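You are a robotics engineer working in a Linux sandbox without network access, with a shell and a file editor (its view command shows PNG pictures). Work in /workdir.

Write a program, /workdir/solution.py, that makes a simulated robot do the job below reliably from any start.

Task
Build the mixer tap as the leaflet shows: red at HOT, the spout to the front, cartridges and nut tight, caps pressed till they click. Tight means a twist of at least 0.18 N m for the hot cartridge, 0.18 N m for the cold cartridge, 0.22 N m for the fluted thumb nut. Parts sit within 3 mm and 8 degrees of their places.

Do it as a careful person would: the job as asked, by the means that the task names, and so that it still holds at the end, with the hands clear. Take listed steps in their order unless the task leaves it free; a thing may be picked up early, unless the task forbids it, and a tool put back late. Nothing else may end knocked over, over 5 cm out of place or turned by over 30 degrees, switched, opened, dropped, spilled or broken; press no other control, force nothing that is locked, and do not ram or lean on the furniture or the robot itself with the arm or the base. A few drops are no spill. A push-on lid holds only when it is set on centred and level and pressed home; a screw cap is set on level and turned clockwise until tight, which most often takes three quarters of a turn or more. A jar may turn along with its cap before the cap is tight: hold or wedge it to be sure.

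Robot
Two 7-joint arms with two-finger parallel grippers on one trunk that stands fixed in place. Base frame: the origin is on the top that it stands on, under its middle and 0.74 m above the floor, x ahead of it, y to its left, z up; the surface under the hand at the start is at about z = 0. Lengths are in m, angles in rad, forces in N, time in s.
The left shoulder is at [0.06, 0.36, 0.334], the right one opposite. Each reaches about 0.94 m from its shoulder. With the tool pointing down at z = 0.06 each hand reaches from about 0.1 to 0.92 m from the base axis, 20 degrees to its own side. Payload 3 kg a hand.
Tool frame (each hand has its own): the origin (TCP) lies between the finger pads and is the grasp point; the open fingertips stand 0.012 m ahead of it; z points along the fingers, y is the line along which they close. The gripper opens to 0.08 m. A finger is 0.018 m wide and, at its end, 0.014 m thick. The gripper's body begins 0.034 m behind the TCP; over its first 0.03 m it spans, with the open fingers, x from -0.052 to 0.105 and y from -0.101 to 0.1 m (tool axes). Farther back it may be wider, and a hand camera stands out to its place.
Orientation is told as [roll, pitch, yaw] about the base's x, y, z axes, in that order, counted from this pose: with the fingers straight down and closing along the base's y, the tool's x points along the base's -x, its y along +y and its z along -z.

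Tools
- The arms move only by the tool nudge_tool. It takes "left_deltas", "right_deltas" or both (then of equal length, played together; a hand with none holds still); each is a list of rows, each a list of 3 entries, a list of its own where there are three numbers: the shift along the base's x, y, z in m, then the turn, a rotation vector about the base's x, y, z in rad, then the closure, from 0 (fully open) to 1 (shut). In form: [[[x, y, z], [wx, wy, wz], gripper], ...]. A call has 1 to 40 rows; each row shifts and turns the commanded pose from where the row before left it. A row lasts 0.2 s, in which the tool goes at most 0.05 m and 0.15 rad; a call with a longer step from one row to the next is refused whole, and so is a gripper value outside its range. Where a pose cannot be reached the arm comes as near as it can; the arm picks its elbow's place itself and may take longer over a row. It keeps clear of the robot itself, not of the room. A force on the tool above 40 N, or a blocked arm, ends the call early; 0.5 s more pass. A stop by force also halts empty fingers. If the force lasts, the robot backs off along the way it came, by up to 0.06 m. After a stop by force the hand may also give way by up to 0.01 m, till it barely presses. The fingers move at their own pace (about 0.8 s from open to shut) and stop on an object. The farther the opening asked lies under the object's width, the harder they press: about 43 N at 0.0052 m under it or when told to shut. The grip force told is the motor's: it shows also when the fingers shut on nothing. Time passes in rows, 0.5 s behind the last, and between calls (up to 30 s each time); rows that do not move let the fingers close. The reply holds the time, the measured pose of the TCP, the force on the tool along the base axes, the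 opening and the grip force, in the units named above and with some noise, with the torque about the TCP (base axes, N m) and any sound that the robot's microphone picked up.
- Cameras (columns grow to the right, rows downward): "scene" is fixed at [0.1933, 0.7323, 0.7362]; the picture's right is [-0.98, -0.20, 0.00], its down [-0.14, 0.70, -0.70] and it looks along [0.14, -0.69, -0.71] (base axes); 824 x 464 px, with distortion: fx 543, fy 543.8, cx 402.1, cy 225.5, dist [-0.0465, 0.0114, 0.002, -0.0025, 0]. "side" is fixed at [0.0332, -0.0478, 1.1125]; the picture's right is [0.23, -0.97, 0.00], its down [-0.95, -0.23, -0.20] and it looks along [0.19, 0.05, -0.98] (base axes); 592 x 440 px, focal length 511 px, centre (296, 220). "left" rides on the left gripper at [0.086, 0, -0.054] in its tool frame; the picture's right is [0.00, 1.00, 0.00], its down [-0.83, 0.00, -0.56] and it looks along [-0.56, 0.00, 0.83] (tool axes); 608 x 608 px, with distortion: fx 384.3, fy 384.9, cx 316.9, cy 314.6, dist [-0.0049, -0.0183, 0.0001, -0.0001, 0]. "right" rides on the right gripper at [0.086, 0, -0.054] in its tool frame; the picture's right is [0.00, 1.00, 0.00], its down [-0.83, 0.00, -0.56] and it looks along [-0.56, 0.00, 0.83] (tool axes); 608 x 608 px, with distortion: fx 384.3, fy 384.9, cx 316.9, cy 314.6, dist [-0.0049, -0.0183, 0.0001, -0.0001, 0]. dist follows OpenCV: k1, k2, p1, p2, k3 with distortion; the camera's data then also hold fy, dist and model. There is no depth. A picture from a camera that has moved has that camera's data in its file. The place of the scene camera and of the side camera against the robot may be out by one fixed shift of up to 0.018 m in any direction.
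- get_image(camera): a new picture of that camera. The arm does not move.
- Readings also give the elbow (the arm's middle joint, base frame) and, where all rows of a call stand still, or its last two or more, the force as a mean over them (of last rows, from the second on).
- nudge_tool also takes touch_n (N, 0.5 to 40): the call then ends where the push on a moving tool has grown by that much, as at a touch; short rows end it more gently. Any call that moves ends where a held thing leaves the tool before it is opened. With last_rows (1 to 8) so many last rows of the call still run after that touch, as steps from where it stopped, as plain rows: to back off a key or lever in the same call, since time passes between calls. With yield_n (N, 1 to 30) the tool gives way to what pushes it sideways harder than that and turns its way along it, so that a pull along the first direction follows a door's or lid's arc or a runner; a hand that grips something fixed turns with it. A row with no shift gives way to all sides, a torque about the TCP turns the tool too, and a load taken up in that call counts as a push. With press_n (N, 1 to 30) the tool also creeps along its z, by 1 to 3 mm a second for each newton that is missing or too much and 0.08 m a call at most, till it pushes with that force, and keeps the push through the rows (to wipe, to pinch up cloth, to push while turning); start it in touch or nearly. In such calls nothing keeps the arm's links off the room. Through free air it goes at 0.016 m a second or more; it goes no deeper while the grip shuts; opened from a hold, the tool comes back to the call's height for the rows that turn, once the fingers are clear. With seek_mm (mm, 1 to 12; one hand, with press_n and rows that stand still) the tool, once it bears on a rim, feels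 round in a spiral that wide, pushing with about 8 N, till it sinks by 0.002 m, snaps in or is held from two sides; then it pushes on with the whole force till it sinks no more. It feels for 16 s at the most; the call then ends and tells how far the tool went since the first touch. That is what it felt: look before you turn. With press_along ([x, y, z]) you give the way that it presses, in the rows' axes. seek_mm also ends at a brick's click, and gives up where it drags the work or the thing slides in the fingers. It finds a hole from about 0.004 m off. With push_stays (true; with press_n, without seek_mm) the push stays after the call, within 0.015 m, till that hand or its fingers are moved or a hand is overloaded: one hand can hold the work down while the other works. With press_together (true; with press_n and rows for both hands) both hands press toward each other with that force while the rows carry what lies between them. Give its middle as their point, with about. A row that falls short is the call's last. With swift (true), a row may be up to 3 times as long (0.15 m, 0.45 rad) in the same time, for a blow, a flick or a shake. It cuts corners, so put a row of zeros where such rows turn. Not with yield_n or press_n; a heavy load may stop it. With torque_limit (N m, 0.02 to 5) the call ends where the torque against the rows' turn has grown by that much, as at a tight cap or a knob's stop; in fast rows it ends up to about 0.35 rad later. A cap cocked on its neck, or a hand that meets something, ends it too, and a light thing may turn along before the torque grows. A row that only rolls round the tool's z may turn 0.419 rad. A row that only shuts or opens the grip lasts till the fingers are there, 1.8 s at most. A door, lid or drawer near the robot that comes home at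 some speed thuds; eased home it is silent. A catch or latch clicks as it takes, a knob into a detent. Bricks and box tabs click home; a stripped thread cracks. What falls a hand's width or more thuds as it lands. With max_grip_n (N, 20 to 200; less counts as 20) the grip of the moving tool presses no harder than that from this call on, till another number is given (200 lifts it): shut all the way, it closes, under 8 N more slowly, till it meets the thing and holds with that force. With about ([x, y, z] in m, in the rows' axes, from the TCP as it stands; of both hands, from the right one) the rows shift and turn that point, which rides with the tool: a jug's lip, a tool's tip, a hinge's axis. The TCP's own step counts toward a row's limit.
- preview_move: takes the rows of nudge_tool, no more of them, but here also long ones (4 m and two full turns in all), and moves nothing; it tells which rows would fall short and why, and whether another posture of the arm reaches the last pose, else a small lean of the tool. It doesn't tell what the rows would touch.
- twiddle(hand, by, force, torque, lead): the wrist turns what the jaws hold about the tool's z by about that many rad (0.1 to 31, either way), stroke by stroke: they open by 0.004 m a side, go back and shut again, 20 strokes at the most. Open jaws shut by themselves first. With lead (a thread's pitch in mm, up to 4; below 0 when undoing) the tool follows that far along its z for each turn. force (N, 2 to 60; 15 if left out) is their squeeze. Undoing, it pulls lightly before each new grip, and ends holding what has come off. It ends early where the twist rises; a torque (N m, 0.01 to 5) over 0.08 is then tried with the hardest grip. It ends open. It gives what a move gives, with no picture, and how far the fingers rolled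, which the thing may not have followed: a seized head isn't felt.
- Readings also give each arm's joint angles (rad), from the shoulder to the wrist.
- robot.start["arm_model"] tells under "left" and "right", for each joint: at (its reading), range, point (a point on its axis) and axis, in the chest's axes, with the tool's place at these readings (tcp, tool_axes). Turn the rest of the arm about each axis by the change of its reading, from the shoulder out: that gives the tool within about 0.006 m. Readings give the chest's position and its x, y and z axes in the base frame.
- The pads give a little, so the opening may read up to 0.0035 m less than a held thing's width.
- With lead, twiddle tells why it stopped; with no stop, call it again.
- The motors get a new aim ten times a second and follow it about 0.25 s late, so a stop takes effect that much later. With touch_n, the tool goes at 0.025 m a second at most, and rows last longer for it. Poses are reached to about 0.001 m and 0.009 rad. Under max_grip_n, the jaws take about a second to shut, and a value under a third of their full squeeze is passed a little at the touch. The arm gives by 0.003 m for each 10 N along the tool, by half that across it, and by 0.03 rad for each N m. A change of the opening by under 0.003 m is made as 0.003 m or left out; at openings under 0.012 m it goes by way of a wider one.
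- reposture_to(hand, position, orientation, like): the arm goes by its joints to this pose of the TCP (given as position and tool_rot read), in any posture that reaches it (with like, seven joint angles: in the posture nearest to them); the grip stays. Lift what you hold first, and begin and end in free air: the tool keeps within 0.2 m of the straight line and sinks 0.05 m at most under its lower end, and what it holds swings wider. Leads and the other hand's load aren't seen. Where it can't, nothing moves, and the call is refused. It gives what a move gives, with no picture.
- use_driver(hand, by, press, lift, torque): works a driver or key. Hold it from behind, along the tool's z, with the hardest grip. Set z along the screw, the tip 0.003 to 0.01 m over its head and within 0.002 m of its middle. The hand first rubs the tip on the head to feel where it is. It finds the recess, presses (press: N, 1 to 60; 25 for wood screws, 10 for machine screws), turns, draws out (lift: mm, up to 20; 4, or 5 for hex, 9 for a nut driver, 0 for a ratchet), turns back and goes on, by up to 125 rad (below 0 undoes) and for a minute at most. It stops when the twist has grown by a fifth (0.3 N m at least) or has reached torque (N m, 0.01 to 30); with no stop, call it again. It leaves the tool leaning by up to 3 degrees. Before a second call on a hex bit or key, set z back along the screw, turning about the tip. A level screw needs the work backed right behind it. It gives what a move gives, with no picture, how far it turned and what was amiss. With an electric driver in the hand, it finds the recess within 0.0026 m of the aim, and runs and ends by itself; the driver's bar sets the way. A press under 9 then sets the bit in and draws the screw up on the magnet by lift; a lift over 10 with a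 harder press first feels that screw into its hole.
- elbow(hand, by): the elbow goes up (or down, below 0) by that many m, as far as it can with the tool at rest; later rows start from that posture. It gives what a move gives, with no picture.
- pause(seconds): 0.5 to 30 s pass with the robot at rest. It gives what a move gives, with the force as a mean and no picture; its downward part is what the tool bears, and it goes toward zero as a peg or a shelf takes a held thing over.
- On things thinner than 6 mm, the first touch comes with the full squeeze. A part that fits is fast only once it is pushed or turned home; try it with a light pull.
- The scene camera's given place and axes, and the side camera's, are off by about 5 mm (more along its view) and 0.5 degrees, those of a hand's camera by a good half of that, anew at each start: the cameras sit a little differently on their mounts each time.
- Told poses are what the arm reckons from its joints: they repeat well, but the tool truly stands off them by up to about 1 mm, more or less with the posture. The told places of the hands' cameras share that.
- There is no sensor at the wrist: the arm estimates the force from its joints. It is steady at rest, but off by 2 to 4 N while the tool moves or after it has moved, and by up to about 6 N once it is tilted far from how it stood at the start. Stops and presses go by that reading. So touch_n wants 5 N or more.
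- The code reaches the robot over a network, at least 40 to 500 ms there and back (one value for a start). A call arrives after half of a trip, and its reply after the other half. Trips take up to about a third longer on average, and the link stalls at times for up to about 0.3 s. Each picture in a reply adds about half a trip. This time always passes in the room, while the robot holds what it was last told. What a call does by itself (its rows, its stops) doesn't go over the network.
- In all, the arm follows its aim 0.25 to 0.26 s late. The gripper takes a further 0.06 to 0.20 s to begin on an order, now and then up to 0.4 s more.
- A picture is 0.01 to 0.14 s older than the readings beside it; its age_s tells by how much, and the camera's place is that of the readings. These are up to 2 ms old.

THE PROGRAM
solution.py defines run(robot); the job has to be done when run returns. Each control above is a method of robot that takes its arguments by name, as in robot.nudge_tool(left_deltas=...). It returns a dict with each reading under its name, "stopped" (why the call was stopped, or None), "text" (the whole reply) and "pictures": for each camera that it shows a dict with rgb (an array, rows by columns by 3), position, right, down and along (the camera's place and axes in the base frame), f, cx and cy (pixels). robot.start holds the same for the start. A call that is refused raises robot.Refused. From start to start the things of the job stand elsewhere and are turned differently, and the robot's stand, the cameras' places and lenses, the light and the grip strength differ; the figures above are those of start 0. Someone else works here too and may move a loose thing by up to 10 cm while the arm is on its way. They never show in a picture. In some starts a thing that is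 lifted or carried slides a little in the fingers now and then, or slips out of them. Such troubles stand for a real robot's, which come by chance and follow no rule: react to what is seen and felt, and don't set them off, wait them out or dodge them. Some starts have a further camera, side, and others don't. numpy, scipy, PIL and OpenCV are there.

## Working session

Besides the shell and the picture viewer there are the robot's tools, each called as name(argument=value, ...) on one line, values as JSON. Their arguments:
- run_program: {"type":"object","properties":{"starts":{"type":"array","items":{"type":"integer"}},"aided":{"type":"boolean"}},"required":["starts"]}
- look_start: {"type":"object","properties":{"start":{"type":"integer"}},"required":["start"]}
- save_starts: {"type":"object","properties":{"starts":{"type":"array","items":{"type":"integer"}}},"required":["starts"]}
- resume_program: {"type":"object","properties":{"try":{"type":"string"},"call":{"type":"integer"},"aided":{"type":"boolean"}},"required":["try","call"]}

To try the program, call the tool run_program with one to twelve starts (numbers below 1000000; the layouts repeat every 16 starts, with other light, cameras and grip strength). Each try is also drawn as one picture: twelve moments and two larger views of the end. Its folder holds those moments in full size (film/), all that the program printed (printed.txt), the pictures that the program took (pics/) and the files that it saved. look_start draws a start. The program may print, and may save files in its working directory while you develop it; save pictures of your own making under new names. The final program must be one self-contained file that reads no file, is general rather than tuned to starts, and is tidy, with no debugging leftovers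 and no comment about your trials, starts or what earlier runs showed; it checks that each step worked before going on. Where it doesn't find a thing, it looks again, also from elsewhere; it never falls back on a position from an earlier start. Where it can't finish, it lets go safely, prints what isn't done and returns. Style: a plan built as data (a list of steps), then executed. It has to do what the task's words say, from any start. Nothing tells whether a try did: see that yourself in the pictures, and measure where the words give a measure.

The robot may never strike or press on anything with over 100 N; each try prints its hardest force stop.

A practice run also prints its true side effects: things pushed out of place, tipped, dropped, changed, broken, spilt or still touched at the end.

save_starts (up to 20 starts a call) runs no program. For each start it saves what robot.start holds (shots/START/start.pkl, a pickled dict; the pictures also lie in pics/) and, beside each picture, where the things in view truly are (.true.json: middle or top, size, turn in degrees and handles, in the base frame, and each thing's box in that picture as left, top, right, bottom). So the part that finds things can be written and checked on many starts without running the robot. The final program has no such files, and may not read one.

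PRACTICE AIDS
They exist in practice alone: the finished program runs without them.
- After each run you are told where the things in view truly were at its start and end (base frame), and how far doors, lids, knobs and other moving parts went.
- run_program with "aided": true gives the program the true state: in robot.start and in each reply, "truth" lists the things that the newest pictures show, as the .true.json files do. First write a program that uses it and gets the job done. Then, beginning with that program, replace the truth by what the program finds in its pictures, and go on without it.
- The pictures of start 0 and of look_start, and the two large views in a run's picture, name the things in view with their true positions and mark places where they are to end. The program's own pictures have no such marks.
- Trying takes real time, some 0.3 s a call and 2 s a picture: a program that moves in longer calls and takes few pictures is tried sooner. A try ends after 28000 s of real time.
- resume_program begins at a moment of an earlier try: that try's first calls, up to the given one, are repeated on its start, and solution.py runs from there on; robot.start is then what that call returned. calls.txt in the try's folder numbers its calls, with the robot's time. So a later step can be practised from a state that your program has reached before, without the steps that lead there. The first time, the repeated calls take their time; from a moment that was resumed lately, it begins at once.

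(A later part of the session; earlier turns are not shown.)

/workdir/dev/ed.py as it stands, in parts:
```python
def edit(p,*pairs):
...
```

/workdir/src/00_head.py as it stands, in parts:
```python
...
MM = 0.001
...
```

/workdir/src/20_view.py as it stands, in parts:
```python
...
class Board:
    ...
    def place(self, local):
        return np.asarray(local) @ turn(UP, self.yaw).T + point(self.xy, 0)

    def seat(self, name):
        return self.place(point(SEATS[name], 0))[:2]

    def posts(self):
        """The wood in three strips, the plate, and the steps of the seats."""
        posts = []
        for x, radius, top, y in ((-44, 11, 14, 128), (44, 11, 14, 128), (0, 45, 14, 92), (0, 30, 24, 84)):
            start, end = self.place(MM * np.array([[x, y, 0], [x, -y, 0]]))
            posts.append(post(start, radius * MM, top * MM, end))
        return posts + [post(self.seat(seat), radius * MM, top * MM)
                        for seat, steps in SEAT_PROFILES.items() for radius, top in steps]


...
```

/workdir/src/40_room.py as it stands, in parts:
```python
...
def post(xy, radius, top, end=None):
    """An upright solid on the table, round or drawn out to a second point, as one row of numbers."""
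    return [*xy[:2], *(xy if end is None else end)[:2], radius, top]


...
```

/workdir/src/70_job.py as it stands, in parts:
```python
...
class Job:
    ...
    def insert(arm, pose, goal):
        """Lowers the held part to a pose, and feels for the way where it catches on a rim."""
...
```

```bash
cd /workdir; cat src/70_job*
```

```text
# ---------------------------------------------------------------- the job

class Job:
    """The two arms, the room, and the things that the steps are made of."""

    def __init__(self, robot):
        self.link = Link(robot)
        left, right = (robot.start[f'{side}_position'][1] for side in ('left', 'right'))
        self.room = Room((min(right - 0.12, -0.5), max(left + 0.12, 0.5)), np.array([[0.5, -1.0], [0.5, 1.0]]))
        self.arms = [Arm(self.link, self.room, side) for side in ('left', 'right')][::1 if left + right > 0 else -1]
        self.arms[0].other, self.arms[1].other = self.arms[::-1]
        self.room.shoulders = [arm.chain.shoulder for arm in self.arms]
        self.refused = []
        self.last_fall = None

    def use(self, arm):
        """Makes this the working arm, with the other out of its way."""
        self.arms = [arm, arm.other]
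        arm.other.rest()
        return arm

    # -- finding

    def find_board(self):
        between = np.mean([self.link.robot.start[f'{arm.side}_position'][1] for arm in self.arms])
        for aside, yaw in grid([0, 0.2, -0.2], [0, 0.8]):
            target = np.array([0.34, between + aside, 0])
            for arm in self.arms:
                for view in arm.look_at(target, 0.44, yaw):
                    board = spot_board(view, target)
                    if board:
                        return board
        raise Trouble('the board does not show')

    def calibrate(self, arm):
        """Learns how an arm's camera sits, and where that arm finds the board."""
        board, views = self.room.board, []
        for along, distance, yaw, leans in (
                (0, 0.32, 0, (0.6, 0.45, 0.75, 0.3)), (0.05, 0.24, -1.4, (0, 0.15, 0.3)),
                (-0.06, 0.24, -0.5, (0.6, 0.45, 0.75, 0.3)), (0.06, 0.24, 0.5, (0, 0.15, 0.3, 0.5)),
                (-0.05, 0.24, 1.5, (0.2, 0, 0.4)), (0, 0.24, 2.7, (0, 0.2))):
            tag(self, 'cal')
            views += arm.look_at(board.place([LABEL_AT[0], along, LABEL_AT[2]]), distance, yaw, leans)
        arm.mount, arm.board = fit_mount_and_board(views, board)
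        note(self, 'mount', arm.side, arm.mount, (arm.board.xy, arm.board.yaw))

    def look_over(self, targets, distance, yaw=0.0, leans=STRAIGHT_DOWN):
        """Views of points on the table, each from the nearer arm if it can."""
        views, left = [], []
        for arm in self.arms:
            mine = [at for at in targets if norm(at - arm.chain.shoulder) <= norm(at - arm.other.chain.shoulder)]
            if arm.board is None:
                self.calibrate(self.use(arm))
            tag(self, 'tile')
            for target in mine + left[:]:
                seen = self.use(arm).look_at(target, distance, yaw, leans)
                views += seen
                left += [] if seen else [target]
        return views

    def look_round(self, target, distance, first):
        """Views of a point from three sides, the first at one of these leans."""
        sides = ((0, first), (1.8, SLANTING), (-1.8, SLANTING))
        return [view for yaw, leans in sides for view in self.look_over([target], distance, yaw, leans)]

    def loose(self):
        """How many parts of each kind are still to be fitted."""
        fitted = [part.kind for part in self.room.fitted.values()]
        return {kind: kind.count - fitted.count(kind) for kind in KINDS.values() if fitted.count(kind) < kind.count}

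    def missing(self):
        return [kind for kind, count in self.loose().items() if len(self.room.of_kind(kind)) < count]

    def survey(self, shift=0.0, yaw=0.0):
        middle = self.room.board.xy[1]
        targets = [np.array([x, middle + y + shift, 0]) for y in (-0.39, -0.13, 0.13, 0.39) for x in (0.2, 0.5)]
        views = self.look_over(targets, 0.38, yaw)
        leaflet = None if self.room.racks else find_leaflet(views, self.room.board)
        if leaflet is not None:
            self.room.leaflet = leaflet
        self.room.take_stock(views, Area([0.33, middle], (0.36, 0.66), 1.5 * MM), self.loose())
        return views

    def sift(self, views, near, reach):
        """Looks in some views for the missing parts, however they may lie, and measures its finds from close by."""
        room = self.room
        for kind in self.missing():
            ground = Ground(room, near, reach)
            guesses = locate(room.discounted(views, kind, 0.5), kind, ground)
            for guess in (guess for guess in guesses[:3] if guess.score > 0.7 * guesses[0].score > 0):
                close = self.look_round(guess.middle, 0.22, SLANTING)
                if len(close) > 1:
                    part = inspect(room.discounted(close, kind, 0.9), guess, ground)
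                    part.score = pose_score(room.discounted(close, kind, 0.5), kind, ground, 0.6, True)(
                        part.middle[None], part.axes[None])[0]
                    note(self, 'sift', kind.name, guess.score, part.score, part.middle, np.degrees(part.tilt), part.foot, part.axes)
                    if part.score > 0.8:
                        room.parts.append(part.settled())
                        break
                    room.doubtful.append(part)

    def search_round(self, near, upright):
        """Looks for what is missing round a place, where it may be taken to stand upright or not."""
        target = point(near, 0)
        if upright:
            views = self.look_over([target], 0.36, 0.6) + self.look_over([target], 0.3, -0.6)
            self.room.take_stock(views, Area(near[:2], 0.24, 1.5 * MM), self.loose())
        if self.missing():
            self.sift(self.look_round(target, 0.34, STRAIGHT_DOWN), near, 0.22)

    def search(self):
        """Looks for what is missing over the whole table, from new sides."""
        for shift, yaw in ((0.06, 0.6), (-0.06, -0.6)):
            if self.missing():
                self.sift(self.survey(shift, yaw), [0.33, self.room.board.xy[1]], (0.36, 0.66))

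    def find(self, kind):
        """The loose parts of a kind. Where one is missing it is looked for, and at worst the best guess is taken."""
        room = self.room
        if kind in self.missing():
            room.mirages = [part for part in room.mirages if isinstance(part, Fallen)]
            self.search()
        guesses = [part for part in room.doubtful if part.kind is kind and part.score > 0.5]
        if kind in self.missing() and guesses:
            room.parts.append(max(guesses, key=lambda part: part.score))
        room.doubtful.clear()
        if not room.of_kind(kind):
            raise Trouble(f'no {kind.name} is to be seen')
        return room.of_kind(kind)

    # -- taking

    def come_down(self, way):
        """Goes to an approach's gate, and makes sure that the arm reaches its pose from there."""
        arm = self.use(way.arm)
        self.refused.append(way)
        arm.travel(way.gate)
        if not arm.can_glide(way.pose.level(min(way.gate.at[2], way.pose.at[2] + LOOK_HEIGHT)), way.pose):
            raise Trouble(f'the {arm.side} arm cannot reach down there')
        self.refused.pop()
        arm.way = way

    def lose(self, part, why):
        """Forgets where a part was taken to be, so that it is looked for again."""
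        self.room.parts.remove(part)
        if isinstance(part, Fallen):
            self.room.fell_near = part.middle
        else:
            self.room.lost_near = part.foot
        raise Trouble(why)

    def look_closely(self, arm, part, hold):
        """Measures an upright part from just over it, and returns the pose at which to take it."""
        tag(self, 'pre ' + part.kind.name)
        view = arm.look()
        seen = refine(view, refine(view, part, 0.008), 1.5 * MM, 0, 0.15)
        note(self, 'pre', part.kind.name, part.foot, part.yaw, seen.foot, seen.yaw, seen.score, face_shows(view, seen))
        if face_shows(view, seen) < 0.3:
            self.room.mirages.append(part)
            self.lose(part, f'the {part.kind.name} is not where it was')
        part.foot, part.yaw = seen.foot, seen.yaw
        pose = hold.pose(part.foot, part.yaw)
        if self.room.gap(hand_at(pose, arm.opening), passed_round(part)) < 0:
            raise Trouble(f'the {part.kind.name} lies otherwise than it seemed')
        return pose

    def take(self, part, way, hold):
        """Closes the jaws on a part as planned."""
        arm, kind, upright = way.arm, part.kind, isinstance(part, Part)
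        self.use(arm).set_opening(way.opening)
        self.come_down(way)
        arm.feel(way.pose.moved(LOOK_HEIGHT * UP), 8, 0.02)
        pose = self.look_closely(arm, part, hold) if upright else way.pose
        self.refused.append(way)
        arm.glide(pose.moved(0.03 * UP + max(0, kind.height * MM - pose.at[2] + part.foot[2]) * UP * 0.5), 0.02)
        if not self.reach(arm, pose):
            self.lose(part, f'the hand met something on its way down to the {kind.name}')
        arm.set_opening(0.0, kind.grip)
        if not hold.fits(arm.read('width')) or arm.read('grip_force') < 8:
            self.room.mirages += [] if upright or arm.read('width') > hold.narrowest() else [part]
            arm.set_opening(way.opening)
            self.lose(part, f'the jaws did not close on the {kind.name} as they should')
        self.refused.pop()
        self.room.parts.remove(part)
        foot = (part.foot - arm.read('position')) @ arm.measured_axes() * [1, 0, 1]
        arm.hold = replace(hold, foot=foot) if upright else hold
        return arm

    @staticmethod
    def reach(arm, pose):
        """Goes gently down to a pose. False where something stops the hand above it."""
        return any(arm.feel(pose, step=step) or arm.read('position')[2] < pose.at[2] + 2 * MM for step in (4 * MM, 2 * MM))

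    # -- setting down

    def deliver(self, arm, goal):
        """Sets the held part at its goal and lets go. Returns the part as it then stands."""
        hold, name = arm.hold, arm.hold.kind.name
        way = delivery(arm, hold, goal, self.refused)
        if way is None:
            raise Trouble(f'the {arm.side} hand cannot bring the {name} to its place')
        low = hold.foot_at(way.pose.at, way.pose.axes)[2]
        over = way.pose.moved((goal.entry + 6 * MM - low) * UP)
        tag(self, 'carry ' + name)
        if not arm.carry(over, way.pose):
            note(self, 'high', name)
            arm.leave()
            self.come_down(way)
            arm.glide(over, 0.02)
        arm.way = way
        tag(self, 'insert ' + name)
        self.insert(arm, way.pose, goal)
        height = arm.foot_height()
        note(self, 'in', name, height, low)
        if height > goal.caught and arm.feel(arm.pose.moved(5 * MM * UP), 8, MM):
            raise Trouble(f'the {name} did not go onto its place')
        arm.hold = None
        arm.set_opening(way.opening)
        arm.glide(arm.pose.level(max(way.pose.at[2] + 0.04, goal.entry + 0.03)), 0.02)
        return Part(hold.kind, goal.foot(arm, goal.home), way.pose.yaw + hold.twist)

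    @staticmethod
    def insert(arm, pose, goal):
        """Lowers the held part to a pose, and feels for the way where it catches on a rim."""
        low = arm.hold.foot_at(pose.at, pose.axes)[2]
        arm.feel(pose.moved(-0.5 * MM * UP), step=2 * MM)
        if goal.push:
            arm.feel(pose.moved(-4.5 * MM * UP), goal.push, 1.5 * MM)
        elif arm.foot_height() > low + 2 * MM:
            arm.feel(pose.moved(-0.5 * MM * UP), 9, 1.5 * MM)
        if arm.foot_height() > min(goal.caught, low + 3 * MM) and goal.entry > goal.home:
            arm.nudge([arm.row()] * 3, press_n=10, seek_mm=4, press_along=[0, 0, -1])
            arm.take_measured_pose()
            if arm.foot_height() > low + MM:
                arm.feel(arm.pose.moved((low - arm.foot_height()) * UP), max(9, goal.push), 1.5 * MM)

    def put_aside(self, arm):
        """Stands the held part on the bare table, where it is easy to take again, and looks at it there."""
        kind, loose, room = arm.hold.kind, arm.hold.loose, self.room
        area = Area([0.36, room.board.xy[1]], (0.24, 0.54), 0.03)
        feet = area.points(0.0)[room.open_table(area)].astype(float)
        own, other = (norm(feet[:, :2] - one.chain.shoulder[:2], axis=1) for one in (arm, arm.other))
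        feet = feet[(own > 0.3) & (own < 0.7) & (other > 0.25)]
        free = np.minimum(gap_to_posts(feet[:, None], room.posts()), room.gap_to_furniture(feet[:, None]) - 0.02)
        handy = np.minimum(free, 0.11) - 0.1 * norm(feet - arm.pose.level(0).at, axis=1)
        for foot in feet[np.argsort(-handy)[:40]]:
            yaws = [yaw for yaw in np.arange(18) * np.pi / 9 if room.gap(foot + kind.footprint(yaw)) > 0.02]
            goal = Goal(lambda _: foot[:2], 0.0, 6 * MM, 0.0, yaws)
            if delivery(arm, arm.hold, goal, self.refused):
                self.deliver(arm, goal)
                arm.leave()
                self.search_round(foot, upright=not loose)
                return
        raise Trouble('there is no free place on the table')

    def make_room(self, part):
        """Puts aside the neighbour that keeps the hands from a part."""
        def hinders(other):
            self.room.parts.remove(other)
            way, _ = choose_grasp(self.arms, part, None, self.refused)
            self.room.parts.append(other)
            return way is not None

        gaps = {other: gap_to_posts(part.foot[None], other.posts()) for other in self.room.parts if other is not part}
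        near = sorted((other for other in gaps if gaps[other] < 0.13), key=gaps.get)
        for other in chain(filter(hinders, near), near):
            way, hold = choose_grasp(self.arms, other, None, self.refused)
            if way:
                return self.put_aside(self.take(other, way, hold))
        self.refused.clear()
        raise Trouble(f'no hand can get at the {part.kind.name}')

    def fetch(self, kind, goal):
        """The arm that holds a part of this kind so that it can bring it to the goal."""
        for _ in range(6):
            parts = sorted(self.find(kind), key=lambda part: norm(part.foot[:2] - goal.spot(self.arms[0])))
            fallen = [(None, part) for part in parts if isinstance(part, Fallen)]
            for wanted, part in chain(fallen, product((goal, None), (part for part in parts if isinstance(part, Part)))):
                way, hold = choose_grasp(self.arms, part, wanted, self.refused)
                if way:
                    note(self, 'plan', kind.name, way.arm.side, way.pose, way.opening, way.cost, wanted is None)
                    arm = self.take(part, way, hold)
                    if wanted:
                        return arm
                    self.put_aside(arm)
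                    break
            else:
                self.make_room(parts[0])
        raise Trouble(f'no hand can bring the {kind.name} to its place')

    # -- working on the tap

    def topmost(self):
        return list(self.room.fitted.values())[-1]

    def unseat(self, why):
        """Counts the part that was fitted last as loose again, where it stands."""
        self.room.parts.append(self.room.fitted.popitem()[1])
        raise Unseated(why)

    def stand_over(self, spot, yaws, opening, around, extra=lambda way: 0):
        """Brings a hand, fingers straight down, to over a spot (as its arm finds it) where it works on some parts."""
        ways = [approach(arm, Pose(spot(arm), yaw), [opening], around) for arm in self.arms for yaw in yaws]
        way = cheapest((way for way in ways if way and not like_any(way.arm, way.pose, self.refused)),
                       lambda way: extra(way) + 0.3 * (way.arm is not self.arms[0]))
        if way is None:
            self.refused.clear()
            raise Trouble('no hand reaches the place')
        self.use(way.arm).set_opening(opening)
        self.come_down(way)
        return way

    def feel_for(self, kind, seat, goal):
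        """A part that has slipped over a seat and is felt to have fallen onto it as it should, or None."""
        room, xy = self.room, self.room.board.seat(seat)
        near, self.last_fall = self.last_fall, None
        there = [part for part in room.of_kind(kind) if isinstance(part, Fallen) and norm(part.foot[:2] - xy) < 5 * MM]
        if near is None or norm(near[:2] - xy) > 0.04 or not (there or kind in self.missing()):
            return None
        room.parts = [part for part in room.parts if part not in there]
        top = (kind.face if kind.flats else kind.height) * MM
        inside = max([radius + 2.5 for radius, end in SEAT_PROFILES[seat] if end * MM > goal.home + top - 2 * MM] + [6.5])
        way = self.stand_over(lambda arm: goal.foot(arm, goal.home + top + 12 * MM),
                              room.board.yaw + np.arange(8) * np.pi / 4, 2 * inside * MM, self.stack(seat))
        arm = way.arm
        arm.feel(way.pose.level(goal.entry + top + 0.025), 8, 0.02)
        nothing = arm.feel(way.pose.moved(-3 * MM * UP), 9, 2 * MM)
        height = arm.read('position')[2] - 12 * MM - top
        note(self, 'felt', kind.name, nothing, height)
        arm.glide(arm.pose.level(max(arm.pose.at[2] + 0.04, goal.entry + 0.03)), 0.02)
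        if not nothing and height < goal.caught + MM:
            return Part(kind, goal.foot(arm, goal.home), goal.yaws[0])
        arm.leave()
        room.parts += there or ([] if nothing else [Part(kind, goal.foot(arm, height), goal.yaws[0])])
        return None

    def stack(self, seat):
        return [part for (where, _), part in self.room.fitted.items() if where == seat]

    # -- after a trouble

    def recover(self):
        """Brings the working hand up empty, with what it held put aside, and looks for what was lost."""
        arm = self.arms[0]
        if arm.hold:
            self.put_aside(arm)
        if arm.way:
            arm.set_opening(max(arm.opening, arm.way.opening))
        arm.leave()
        fell, lost = self.room.fell_near, self.room.lost_near
        self.room.fell_near = self.room.lost_near = None
        if fell is not None:
            self.last_fall = fell
            self.search_round(fell, upright=False)
        if lost is not None:
            self.search_round(lost, upright=True)

    def finish(self):
        """Lets go of what is still held, on whatever is under it, and takes the hands away."""
        for arm in self.arms:
            with suppress(Trouble):
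                if arm.hold:
                    arm.feel(arm.pose.moved(-arm.foot_height() * UP), step=5 * MM)
                    opening, arm.hold = arm.hold.openings()[1], None
                    arm.set_opening(opening)
            arm.hold = None
            with suppress(Trouble):
                arm.leave()
                arm.rest()
```

```bash
cd /workdir; cat src/75_steps* src/80_plan*; cat dev/spy.py; cat dev/drop_job.py; cat dev/evalfall.py
```

```text
# ---------------------------------------------------------------- the steps

@dataclass(frozen=True)
class Survey:
    def __str__(self):
        return 'find the board and the parts'

    def do(self, job):
        job.room.settle_round(job.find_board())
        job.survey()
        job.search()


@dataclass(frozen=True)
class Fit:
    """Takes a part and sets it on a seat. Heights are those of its foot, in mm."""
    part: str
    seat: str
    entry: float
    caught: float
    home: float
    push: float = 0
    yaw: float = 0
    check: Callable = None

    def __str__(self):
        return f'set the {self.part} on the {self.seat} seat'

    def do(self, job):
        kind = KINDS[self.part]
        count = kind.limbs or 18
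        yaws = job.room.board.yaw + self.yaw + np.arange(count) * 2 * np.pi / count
        goal = Goal(lambda arm: arm.board.seat(self.seat), self.entry * MM, self.caught * MM, self.home * MM, yaws, self.push)
        part = job.feel_for(kind, self.seat, goal) or job.deliver(job.fetch(kind, goal), goal)
        arm = job.arms[0]
        tag(job, 'done ' + kind.name)
        view = arm.look()
        arm.leave()
        note(job, 'done', kind.name, part.foot, part.yaw)
        if self.check and not self.check(view, part):
            job.room.parts.append(part)
            raise Trouble(f'the {kind.name} does not sit as it should')
        job.room.fitted[self.seat, self.home] = part


@dataclass(frozen=True)
class Tighten:
    """Screws the topmost part of a seat down until it is tight."""
    seat: str
    grip: float     # the height of the grasp point over the part's foot
    home: float
    pitch: float
    torque: float

    def __str__(self):
        return f'tighten the part on the {self.seat} seat'

    @staticmethod
    def awkwardness(way):
        """The cost of a folded elbow, and of a wrist that has too little room for half a turn."""
        kinematics = way.arm.chain
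        clockwise = -np.sign(kinematics.forward(way.joints)[3][6, 2])
        off_centre = way.joints[6] + clockwise * np.pi / 2 - (kinematics.low[6] + kinematics.high[6]) / 2
        return 5 * max(0, way.joints[3] - 2.6) + abs(off_centre)

    def turn_on(self, job, part):
        """Turns the part on by some strokes. True where the twist rose to the torque."""
        count = part.kind.flats or 12
        way = job.stand_over(lambda arm: point(arm.board.seat(self.seat), part.foot[2] + self.grip * MM),
                             part.yaw + np.arange(count) * 2 * np.pi / count, (2 * part.kind.radius + 12) * MM,
                             job.stack(self.seat), self.awkwardness)
        arm = way.arm
        tag(job, 'tighten')
        job.refused.append(way)
        arm.glide(way.pose.moved(0.03 * UP), 0.02)
        if not job.reach(arm, way.pose):
            raise Trouble(f'the hand does not come down round the {part.kind.name}')
        reply = arm.move('twiddle', hand=arm.side, by=3 * np.pi, force=20, torque=self.torque, lead=self.pitch)
        arm.take_measured_pose()
        arm.opening = float(arm.read('width'))
        rolled = float(re.search(r'fingers rolled: (\S+)', reply['text'])[1])
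        part.foot[2] = max(self.home * MM, part.foot[2] - rolled / (2 * np.pi) * self.pitch * MM)
        note(job, 'twiddle', part.kind.name, rolled, part.foot[2], reply['stopped'])
        if arm.opening < way.opening - 5 * MM:
            arm.set_opening(way.opening)
        if 'passed its limit' in reply['text']:
            raise Trouble(f'the hand was stopped while turning the {part.kind.name}')
        job.refused.pop()
        arm.leave()
        return 'rose to the torque' in reply['text']

    def do(self, job):
        part, was_tight = job.topmost(), False
        for _ in range(12):
            tight = self.turn_on(job, part)
            if tight and (was_tight or part.foot[2] < (self.home + 0.8) * MM):
                part.foot[2] = self.home * MM
                return
            was_tight = tight
        job.unseat(f'the {part.kind.name} does not come tight')


@dataclass(frozen=True)
class Press:
    """Presses the topmost part of a seat home with the fingertips."""
    seat: str
    opening: float
    home: float
    slack: float    # how far over its home it may end
    click: bool = False

    def __str__(self):
        return f'press the part on the {self.seat} seat home'

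    def do(self, job):
        part = job.topmost()
        reach = (part.kind.height + 12) * MM
        way = job.stand_over(lambda arm: point(arm.board.seat(self.seat), self.home * MM + reach),
                             job.room.board.yaw + np.arange(8) * np.pi / 4, self.opening * MM, job.stack(self.seat))
        arm = way.arm
        tag(job, 'press ' + part.kind.name)
        arm.glide(way.pose.moved(0.02 * UP), 0.02)
        job.link.sounds.clear()
        for force in (6, 14, 27, 36):
            arm.feel(way.pose.moved(-0.014 * UP), force, 2 * MM if force < 10 else 0.7 * MM)
            over = arm.read('position')[2] - way.pose.at[2]
            clicked = self.click and any('snap' in sound or 'click' in sound for sound in job.link.sounds)
            note(job, 'press', part.kind.name, self.home * MM + over, list(job.link.sounds), force)
            home = clicked or (abs(over) < self.slack * MM and force > (30 if self.click else 10))
            arm.glide(way.pose.moved((over + 2 * MM) * UP), 0.01)
            if home:
                break
        arm.leave()
        if not home:
            job.unseat(f'the {part.kind.name} does not go home')
        part.foot[2] = self.home * MM


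@dataclass(frozen=True)
class Swivel:
    """Turns the spout on its post until it points to the front, or by some degrees to the left of it."""
    offset: float
    slack: float

    def __str__(self):
        return 'turn the spout to the front'

    def do(self, job):
        spout = next(part for part in job.stack('middle') if part.kind.name == 'spout')
        wanted = job.room.board.yaw + np.pi + np.radians(self.offset)
        tube = point(0.084 * heading(wanted), spout.foot[2] + 0.042)
        for _ in range(4):
            arm = job.arms[0]
            tag(job, 'spout')
            views = arm.look_at(spout.foot + tube * [0.7, 0.7, 0.4], 0.2, 0, (0.6, 0.45, 0.75, 0.3))
            if not views:
                job.use(arm.other)
                continue
            seen = replace(spout, foot=point(arm.board.seat('middle'), spout.foot[2]), yaw=wanted)
            spout.yaw = refine(views[0], seen, yaw=0.5).yaw
            note(job, 'swivel', np.degrees(spout.yaw - wanted), self.offset)
            if abs(spout.yaw - wanted) < np.radians(self.slack):
                return
            way = job.stand_over(lambda arm: point(arm.board.seat('middle'), 0) + tube, [wanted, wanted + np.pi],
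                                 FULL_OPENING, [spout])
            way.arm.glide(way.pose.moved(0.03 * UP), 0.02)
            if not job.reach(way.arm, way.pose):
                raise Trouble('the hand does not come down round the spout')
            for opening in (0.0, 0.03):
                way.arm.set_opening(opening)
            way.arm.leave()
        raise Trouble('the spout does not turn to the front')


# ---------------------------------------------------------------- the plan

SIDES = ('hot', 'cold')
PLAN = [
    Survey(),
    *(Fit('flange', seat, entry=50.4, caught=29, home=24) for seat in SIDES),
    *(Fit('seal', seat, entry=50.4, caught=48.8, home=46, check=seal_sits) for seat in SIDES),
    *(step for seat in SIDES for step in (
        Fit(f'{seat} cartridge', seat, entry=51, caught=48.5, home=45),
        Tighten(seat, grip=27, home=41, pitch=1.5, torque=0.32))),
    *(Fit('bell', seat, entry=97.7, caught=39, home=34) for seat in SIDES),
    *(Fit('bush', seat, entry=97.7, caught=84, home=77) for seat in SIDES),
    *(step for seat in SIDES for step in (
        Fit('handle', seat, entry=97.7, caught=94, home=85, push=14),
        Press(seat, opening=13, home=77.4, slack=1))),
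    *(step for seat, colour in zip(SIDES, ('red', 'blue')) for step in (
        Fit(f'{colour} cap', seat, entry=97.7, caught=95, home=93, push=10),
        Press(seat, opening=0, home=91.7, slack=0.6, click=True))),
    Fit('slip ring', 'middle', entry=93.6, caught=72, home=40),
    Fit('spout', 'middle', entry=93.6, caught=52, home=45, yaw=np.pi + np.radians(5)),
    Fit('slip ring', 'middle', entry=93.6, caught=81.5, home=77),
    Swivel(offset=5, slack=2),  # tightening the nut drags the spout back by about as much
    Fit('nut', 'middle', entry=93.6, caught=91.7, home=88.9),
    Tighten('middle', grip=15.5, home=82, pitch=1.25, torque=0.38),
    Swivel(offset=0, slack=4.5)]
TRIES = 8


def run(robot):
    robot = Spy(robot)
    job = Job(robot)
    number, troubles = 0, Counter()
    while number < len(PLAN) and max(troubles.values(), default=0) < TRIES:
        step = PLAN[number]
        note(job, 'step', str(step))
        try:
            job.recover()
            step.do(job)
            job.refused.clear()
            number += 1
        except Trouble as trouble:
            print(f'While trying to {step}: {trouble}.')
            note(job, 'trouble', str(step), str(trouble))
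            troubles[number] += 1
            number -= isinstance(trouble, Unseated)
    job.finish()
    print('Not done from ' + str(PLAN[number]) if number < len(PLAN) else 'The tap is built.')
    robot.close()
import pickle as _pk, time as _time
def _plain(x):
    if hasattr(x, '__dataclass_fields__'):
        return x.name if isinstance(x, Kind) else {k: _plain(getattr(x, k)) for k in x.__dataclass_fields__}
    if isinstance(x, (list, tuple)): return [_plain(v) for v in x]
    return x.copy() if isinstance(x, np.ndarray) else x
def note(job, *a): job.link.robot.note(*_plain(a))
def tag(job, t): job.link.robot.tag = t
class Spy:
    def __init__(s, robot):
        s.r = robot; s.start = robot.start; s.Refused = robot.Refused; s.tag = ''; s.n = 0; s.last = robot.start
        s.f = open('log.pkl', 'wb'); s.t0 = _time.time()
        _pk.dump(('start', {k: v for k, v in robot.start.items() if k != 'pictures'}), s.f)
    def note(s, *a): _pk.dump(('note', *a), s.f); s.f.flush()
    def close(s): s.f.flush(); print('real', round(_time.time() - s.t0), 'cpu', round(_time.process_time()))
    def __getattr__(s, name):
        def call(**kw):
            s.n += 1
            try: r = getattr(s.r, name)(**kw)
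            except s.Refused as e:
                _pk.dump(('refused', s.n, name, kw, str(e)), s.f); raise
            d = dict(r)
            if d.get('pictures'):
                d['pictures'] = {c: {**p, 'rgb': cv2.imencode('.jpg', p['rgb'][:, :, ::-1], [cv2.IMWRITE_JPEG_QUALITY, 98, cv2.IMWRITE_JPEG_SAMPLING_FACTOR, cv2.IMWRITE_JPEG_SAMPLING_FACTOR_444])[1]} for c, p in d['pictures'].items()}
            if 'left_position' in r: s.last = r
            _pk.dump(('call', s.n, name, kw, d, s.tag, _time.time() - s.t0), s.f); s.f.flush()
            return r
        return call


def run(robot):
    robot = Spy(robot); job = Job(robot); Survey().do(job)
    rng = np.random.default_rng(int(job.arms[0].mount[0] * 1e7) % 10000)
    known = {}
    steps = [s for s in PLAN if isinstance(s, Fit)]
    for i in rng.permutation(len(steps)):
        step = steps[i]
        try:
            job.room.lost_near = None
            job.recover()
            kind = KINDS[step.part]; count = kind.limbs or 18
            yaws = job.room.board.yaw + step.yaw + np.arange(count) * 2 * np.pi / count
            goal = Goal(lambda arm: arm.board.seat(step.seat), step.entry * MM, step.caught * MM, step.home * MM, yaws, step.push)
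            if not job.room.of_kind(kind): continue
            arm = job.fetch(kind, goal); hold = arm.hold
            way = delivery(arm, hold, goal, [])
            low = hold.foot_at(way.pose.at, way.pose.axes)[2]
            over = way.pose.moved((goal.entry + 6 * MM - low) * UP)
            poses = next(filter(arm.can_follow, arm.low_ways(over)), None)
            if poses is None or not arm.can_glide(*poses):
                job.put_aside(arm); continue
            starts = [(arm.pose.at, arm.axes)] + [(pose.at, pose.axes) for pose in poses]
            rows = [row for start, pose in zip(starts, poses + [over]) for row in arm.rows(*start, pose, 0.02)]
            k = int(rng.integers(1, len(rows) + 1))
            tag(job, 'carry ' + kind.name)
            opening = float(arm.read('width')) + 0.008
            rows = rows[:k] + [[r[0], r[1], 1 - opening / 0.08] for r in (rows[k:] + [arm.row()] * 3)[:3]]
            arm.hold = None; arm.way = None; arm.opening = opening
            for first in range(0, len(rows), 40): arm.nudge(rows[first:first + 40])
            arm.take_measured_pose(); at = arm.pose.at
            note(job, 'drop', kind.name, at, hold.foot_at(at, arm.axes), k, len(rows), step.seat)
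            arm.leave()
            target = point(at, 0); found = None
            for dist, yaw in ((0.36, 0.6), (0.3, -0.6)):
                for v in job.look_over([target], dist, yaw): pass
            last = job.link.call('get_image', camera=job.arms[0].side)
            names = {'flange': 'flange', 'seal': 'seal', 'bell': 'bell', 'bush': 'bush', 'handle': 'handle', 'slip ring': 'slip', 'spout': 'spout', 'nut': 'nut'}
            key = names.get(kind.name, 'cap' if 'cap' in kind.name else kind.name)
            old = [p.foot[:2] for p in job.room.parts]
            new = [t for t in last['truth'] if key in t['name'] and (key == 'spout' or min([norm(o - t['centre'][:2]) for o in old] + [1]) > 0.006)]
            if new:
                t = min(new, key=lambda t: norm(at[:2] - t['centre'][:2])); known[tuple(t['centre'])] = t
                known = {tuple(k): v for k, v in known.items()}
                note(job, 'fell', kind.name, t)
                print(kind.name, (hold.foot_at(at, arm.axes) * 1e3).round(), '->', t['centre'], t['tilt'])
                c = np.array(t['centre'])
                for dist, yaw, leans in ((0.22, 0, (0.6, 0.45, 0.75, 0.3)), (0.22, 1.4, (0.1, 0.3, 0.5)), (0.22, -1.4, (0.1, 0.3, 0.5))):
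                    tag(job, 'close ' + kind.name)
                    job.arms[0].look_at(c, dist, yaw, leans)
                blob = Kind('blob', 1, 500 * max(t['size']), 1000 * t['foot_top_z'][1], pale, 1, ((1, 1),), (), 0, 0)
                job.room.parts.append(Part(blob, point(c, 0)))
            else:
                print(kind.name, 'not seen')
        except Trouble as e:
            print('trouble', step, e)
    job.finish(); robot.close()
import sys,time; sys.path.insert(0,'/workdir/dev')
from cases import *
from multiprocessing import Pool
cv2.setNumThreads(1)
G=code(); C=pickle.load(open('/workdir/tmp/cases.pkl','rb'))
def mid(p):
    h=p.foot+p.kind.hull()@p.axes.T
    return (h.min(0)+h.max(0))/2
def one(i):
    f=C[i]; kind=G['KINDS'][f['kind']]; t=f['truth']; t0=time.time()
    room=room_of(G,f); ground=G['Ground'](room,f['foot'],0.22)
    V=views(G,f,'close'); W=views(G,f,'wide')
    found=G['locate'](room.discounted(W[:1]+V[1:] if len(V)==3 else W,kind,0.5),kind,ground); t1=time.time()
    lim=25 if kind.limbs==1 else 12
    s=f"{i:3d} {f['run'][9:]:>2} {f['kind']:14} z{t['foot_top_z'][0]*1e3:3.0f} t{t['tilt']:3d} |"; best=None; D=room.discounted(V,kind,0.9); D2=room.discounted(V,kind,0.5); out=[]
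    for p in found[:3]:
        q=G['inspect'](D,p,ground); e=np.linalg.norm(mid(q)-t['centre'])*1e3
        u=0; q.score=G['pose_score'](D2,kind,ground,0.6,True)(np.float32(q.middle)[None],q.axes[None])[0]
        if e<lim and best is None:
            best=q; dt=np.degrees(q.tilt)-t['tilt']
            if not kind.under: dt=min(dt,180-np.degrees(q.tilt)-t['tilt'],key=abs)
            s+=f" [{p.score:.2f}>{u:.2f}/{q.score:.2f} e{e:4.1f} dt{dt:3.0f}{' BAD' if abs(dt)>10 else ''}]"
        elif e>=lim: s+=f" {p.score:.2f}>{u:.2f}/{q.score:.2f}"; out.append(q.score)
    if best is None: s+=' MISS'
    elif best.score<max(out+[0]): s+=' BEATEN'
    return s, [(p.foot,p.axes,p.score) for p in found], best and (best.foot,best.axes,best.score)
if __name__=='__main__':
    a=sys.argv[1] if len(sys.argv)>1 else ''
    I=[int(x) for x in a.split(',')] if a[:1].isdigit() else [i for i,f in enumerate(C) if f['truth'] and any(k in f['kind'] for k in a.split(','))]
    if len(sys.argv)>2: I=[i for i in I if C[i]['truth']['tilt'] not in(0,180) or C[i]['truth']['foot_top_z'][0]>0.002 or i%4==0]
    I.sort(key=lambda i:C[i]['kind'].split()[-1]); R={}
    with Pool(2) as P:
        for i,(s,found,best) in zip(I,P.imap(one,I)): print(s,flush=True); R[i]=found,best
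    pickle.dump(R,open('/workdir/tmp/evalfall.pkl','wb'))
```

```bash
cd /workdir; python - <<'E'
import sys; sys.path.insert(0,'dev')
from ed import edit
edit('20_view.py',
(('''        """The wood in three strips''','''        return posts + [post(self.seat(seat)'''),
'''        """The wood and the plate in strips, and the steps of the seats."""
        posts = [post(self.place([x0, y0, 0]), radius, top, self.place([x1, y1, 0]))
                 for x0, y0, x1, y1, radius, top in np.multiply(BOARD_STRIPS, MM)]
'''))
E
sed -n '/def posts/,/^def spot_board/p' src/20_view.py; cat dev/ed.py; cat dev/cases.py; cat tmp/t11.py | head -60; sed -n 1,50p dev/plantest.py; cat dev/log.py
```

```text
    def posts(self):
        """The wood and the plate in strips, and the steps of the seats."""
        posts = [post(self.place([x0, y0, 0]), radius, top, self.place([x1, y1, 0]))
                 for x0, y0, x1, y1, radius, top in np.multiply(BOARD_STRIPS, MM)]
        return posts + [post(self.seat(seat), radius * MM, top * MM)
                        for seat, steps in SEAT_PROFILES.items() for radius, top in steps]


def spot_board(view, near):
def edit(p,*pairs):
    s=open('/workdir/src/'+p).read()
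    for a,b in pairs:
        if isinstance(a,tuple):
            i=s.index(a[0]); j=s.index(a[1],i) if a[1] else len(s); s=s[:i]+b+s[j:]
        else:
            assert s.count(a)==1,(p,a,s.count(a)); s=s.replace(a,b)
    open('/workdir/src/'+p,'w').write(s)
"Fall cases with the room as it was known."
import sys; sys.path.insert(0,'/workdir/dev')
from falls import *
from data import NAMES
def cases(run):
    L=load(run); first={}
    for e in L:
        if e[0]=='note' and e[1]=='plan': break
        if e[0]=='call':
            for t in e[4].get('truth') or []: first.setdefault((t['name'],round(t['centre'][0],2),round(t['centre'][1],2)),t)
    T=list(first.values()); racks=[]
    for c in T:
        if 'cartridge' in c['name']:
            s=min((t for t in T if t['name']=='seal ring'),key=lambda t:np.linalg.norm(np.subtract(t['centre'],c['centre'])))
            d=np.subtract(s['centre'],c['centre']); racks.append((np.array(c['centre'][:2]),np.arctan2(d[1],d[0])))
    model=L[0][1]['arm_model']; out=[]
    from data import survey
    G=code(); V,_,B=survey(run,G); V=V[:20]; room=G['Room']((-1,1),None); room.settle_round(B); room.leaflet=room.leaflet+[0.1,0]; room.shoulders=[np.array(model[s]['point'][1])+L[0][1]['chest position'] for s in('left','right')]
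    room.take_stock([v for v in V if v.tag=='tile'],G['Area']([0.33,B.xy[1]],(0.36,0.66),1.5e-3),{k:k.count for k in G['KINDS'].values()})
    known={p.kind.name:(p.foot,p.yaw) for p in room.parts if p.kind.name in('nut','blue cap','spout')}
    leaflet=G['find_leaflet']([v for v in V if v.tag=='tile'],B); print(run,list(known))
    for f in falls(run):
        f['racks']=racks; f['shoulders']=[np.array(model[s]['point'][1])+L[0][1]['chest position'] for s in('left','right')]
        f['others']=list({(t['name'],tuple(np.round(t['centre'],2))):t for s,e,w in f['wide'] for t in e[4]['truth'] if t['name'] in NAMES and not(f['truth'] and t['name']==f['truth']['name'] and np.linalg.norm(np.subtract(t['centre'],f['truth']['centre']))<0.004)}.values())
        f['leaflet']=leaflet
        if f['kind'] in known: known.pop(f['kind'])
        f['known']=dict(known)
        if f['kind']=='nut':
            ground=G['Ground'](room_of(G,f),f['foot'],0.22); p=G['locate']([v.veiled([s for t in room_of(G,f).parts for s in t.posts()],0) for v in views(G,f,'wide')],G['KINDS']['nut'],ground)[0]; known['nut']=(p.middle*[1,1,0],0)
        out.append(f)
    return out
class Blob:
    def __init__(s,p,kind=None): s.p=p; s.kind=kind
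    def posts(s): return s.p
def room_of(G,f):
    r=G['Room']((-1,1),None); r.settle_round(G['Board'](*f['B']['left'])); r.leaflet=f['leaflet']; r.shoulders=f['shoulders']
    r.racks=[G['Rack'](*k) for k in f['racks']]
    for t in f['others']:
        if 'spout' in t['name']:
            if 'spout' not in f['known']: r.parts.append(Blob([G['post'](t['centre'],0.07,0.001)]))
        else: r.parts.append(Blob([G['post'](t['centre'],min(max(t['size'][:2])/2,0.026),t['foot_top_z'][1])],G['KINDS'].get(NAMES[t['name']])))
    r.parts+=[G['Part'](G['KINDS'][k],*v) for k,v in f['known'].items()]
    return r
if __name__=='__main__':
    C=[f for run in RUNS for f in cases(run)]
    for f in C:
        f.pop('seen')
        for k in('wide','close'): f[k]=[(s,(0,0,0,0,{'pictures':e[4]['pictures']}),w) for s,e,w in f[k]]
    pickle.dump(C,open('/workdir/tmp/cases.pkl','wb')); print(len(C))
import sys; sys.path.insert(0,'/workdir/dev')
from plantest import *
def setup2(run,n=8):
    V,T,B=survey(run,G,('tile',)); V=V[:n]; f=F(); f.start=load(run)[0][1]
    job=Job(f); job.room.settle_round(B); job.room.leaflet=find_leaflet(V,B)
    for a in job.arms: a.board=B
    job.room.take_stock(V,Area([.33,B.xy[1]],(.36,.66),1.5*MM),job.loose()); return job
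def built(job,names):
    for st in PLAN:
        if isinstance(st,Fit) and st.part in names:
            k=KINDS[st.part]; job.room.fitted[st.seat,st.home]=Part(k,point(job.room.board.seat(st.seat),st.home*MM),0)
            job.room.parts=[p for p in job.room.parts if p.kind is not k]
if __name__=='__main__':
  job=setup2('029_start0'); built(job,['flange','seal','hot cartridge','cold cartridge','bell','bush']); print(job.room.leaflet)
  p=[p for p in job.room.of_kind(KINDS['handle']) if p.foot[0]>.4][0]; print(p.foot,p.yaw)
  for h in holds(p):
    pose=h.pose(p.foot,p.yaw); pts=hand_surface(0.038,6*MM)@pose.axes.T+pose.at
    print(h.lean,round(wrap(pose.yaw),2),'posts',round(float(gap_to_posts(pts,job.room.posts()))*1e3,1),'furn',round(float(job.room.gap_to_furniture(pts))*1e3,1),[round(a.posture(pose)[1],1) for a in job.arms])
  job=setup2('029_start5'); built(job,['flange','seal','hot cartridge','cold cartridge','bell']); room=job.room; kind=KINDS['spout']
  foot=np.array([.3,-.25,0]); print([room.gap(foot + kind.footprint(yaw)) for yaw in (0,1,2)])
  arm=job.arms[[a.side for a in job.arms].index('right')]
  h=list(holds(room.of_kind(kind)[0]))[9]; print(delivery(arm,h,Goal(lambda _:foot[:2],.008,.012,0,np.arange(12)*np.pi/6)))
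import sys,time; sys.path.insert(0,'/workdir/dev')
from data import *
G=code(); G['note']=G['tag']=lambda *a:None; globals().update(G)
class F:
    class Refused(Exception): pass
def setup(run):
    V,T,B=survey(run,G,('tile',)); f=F(); f.start=load(run)[0][1]
    job=Job(f); job.room.settle_round(B); job.room.leaflet=find_leaflet(V,B)
    for a in job.arms: a.board=B
    job.room.take_stock(V,Area([.33,B.xy[1]],(.36,.66),1.5*MM),job.loose()); return job
if __name__=='__main__':
  for run in (sys.argv[1:] or SURV):
    job=setup(run); out=[]
    for st in PLAN:
        if isinstance(st,Fit):
            kind=KINDS[st.part]; count=kind.limbs or 18
            yaws=job.room.board.yaw+(st.yaw or 0)+np.arange(count)*2*np.pi/count
            goal=Goal(lambda arm: arm.board.seat(st.seat),st.entry*MM,st.caught*MM,st.home*MM,yaws,st.push)
            parts=sorted(job.room.of_kind(kind),key=lambda p:norm(p.foot[:2]-goal.spot(job.arms[0]))); t0=time.time(); res=None
            for wanted in (goal,None):
                for p in parts:
                    way,hold=choose_grasp(job.arms,p,wanted,[])
                    if way: res=wanted; break
                if way: break
            if not way: out.append(f'**{st.part} NONE {parts[0].foot.round(2)}'); p=parts[0]
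            else:
                d=delivery(way.arm,hold,goal); job.arms=[way.arm,way.arm.other]
                out.append(f"{st.part[:4]}:{way.arm.side[0]}{hold.lean:g} c{way.cost:.1f}"+(f"+{d.cost:.1f}" if d else ' **REGRASP')+(f" up{((d.pose.at+d.pose.axes@hold.foot)[2]-goal.home)*1e3:.1f}" if d and (d.pose.at+d.pose.axes@hold.foot)[2]-goal.home>1e-4 else '')+f" {time.time()-t0:.0f}s")
            job.room.parts.remove(p); job.room.fitted[st.seat,st.home]=Part(kind,point(goal.spot(job.arms[0]),goal.home),yaws[0])
        elif isinstance(st,(Tighten,Press)): list(job.room.fitted.values())[-1].foot[2]=st.home*MM
    print(run,job.room.board.xy.round(2),' | '.join(out),flush=True)
import pickle,glob,numpy as np,cv2,os
np.set_printoptions(precision=3,suppress=True,linewidth=170)
def load(run):
    out=[]
    with open(sorted(glob.glob(f'/workdir/runs/{run}*/log.pkl'),key=len)[0] if '/' not in run else run+'/log.pkl','rb') as f:
        while True:
            try: out.append(pickle.load(f))
            except Exception: break
    return out
def pic(e):
    p=dict(list(e[4]['pictures'].values())[0]); p['rgb']=np.ascontiguousarray(cv2.imdecode(p['rgb'],1)[:,:,::-1]); return p
def shots(L,tag=None):
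    "(entry, side, picture, state) for each picture"
    last=L[0][1]; out=[]
    for e in L:
        if e[0]!='call': continue
        if 'left_position' in e[4]: last=e[4]
        if e[2]=='get_image' and (tag is None or e[5].startswith(tag)): out.append((e,e[3]['camera'],pic(e),last))
    return out
def code(*parts):
    G={}
    for f in sorted(glob.glob('/workdir/src/*.py')): exec(compile(open(f).read(),f,'exec'),G)
    return G
```

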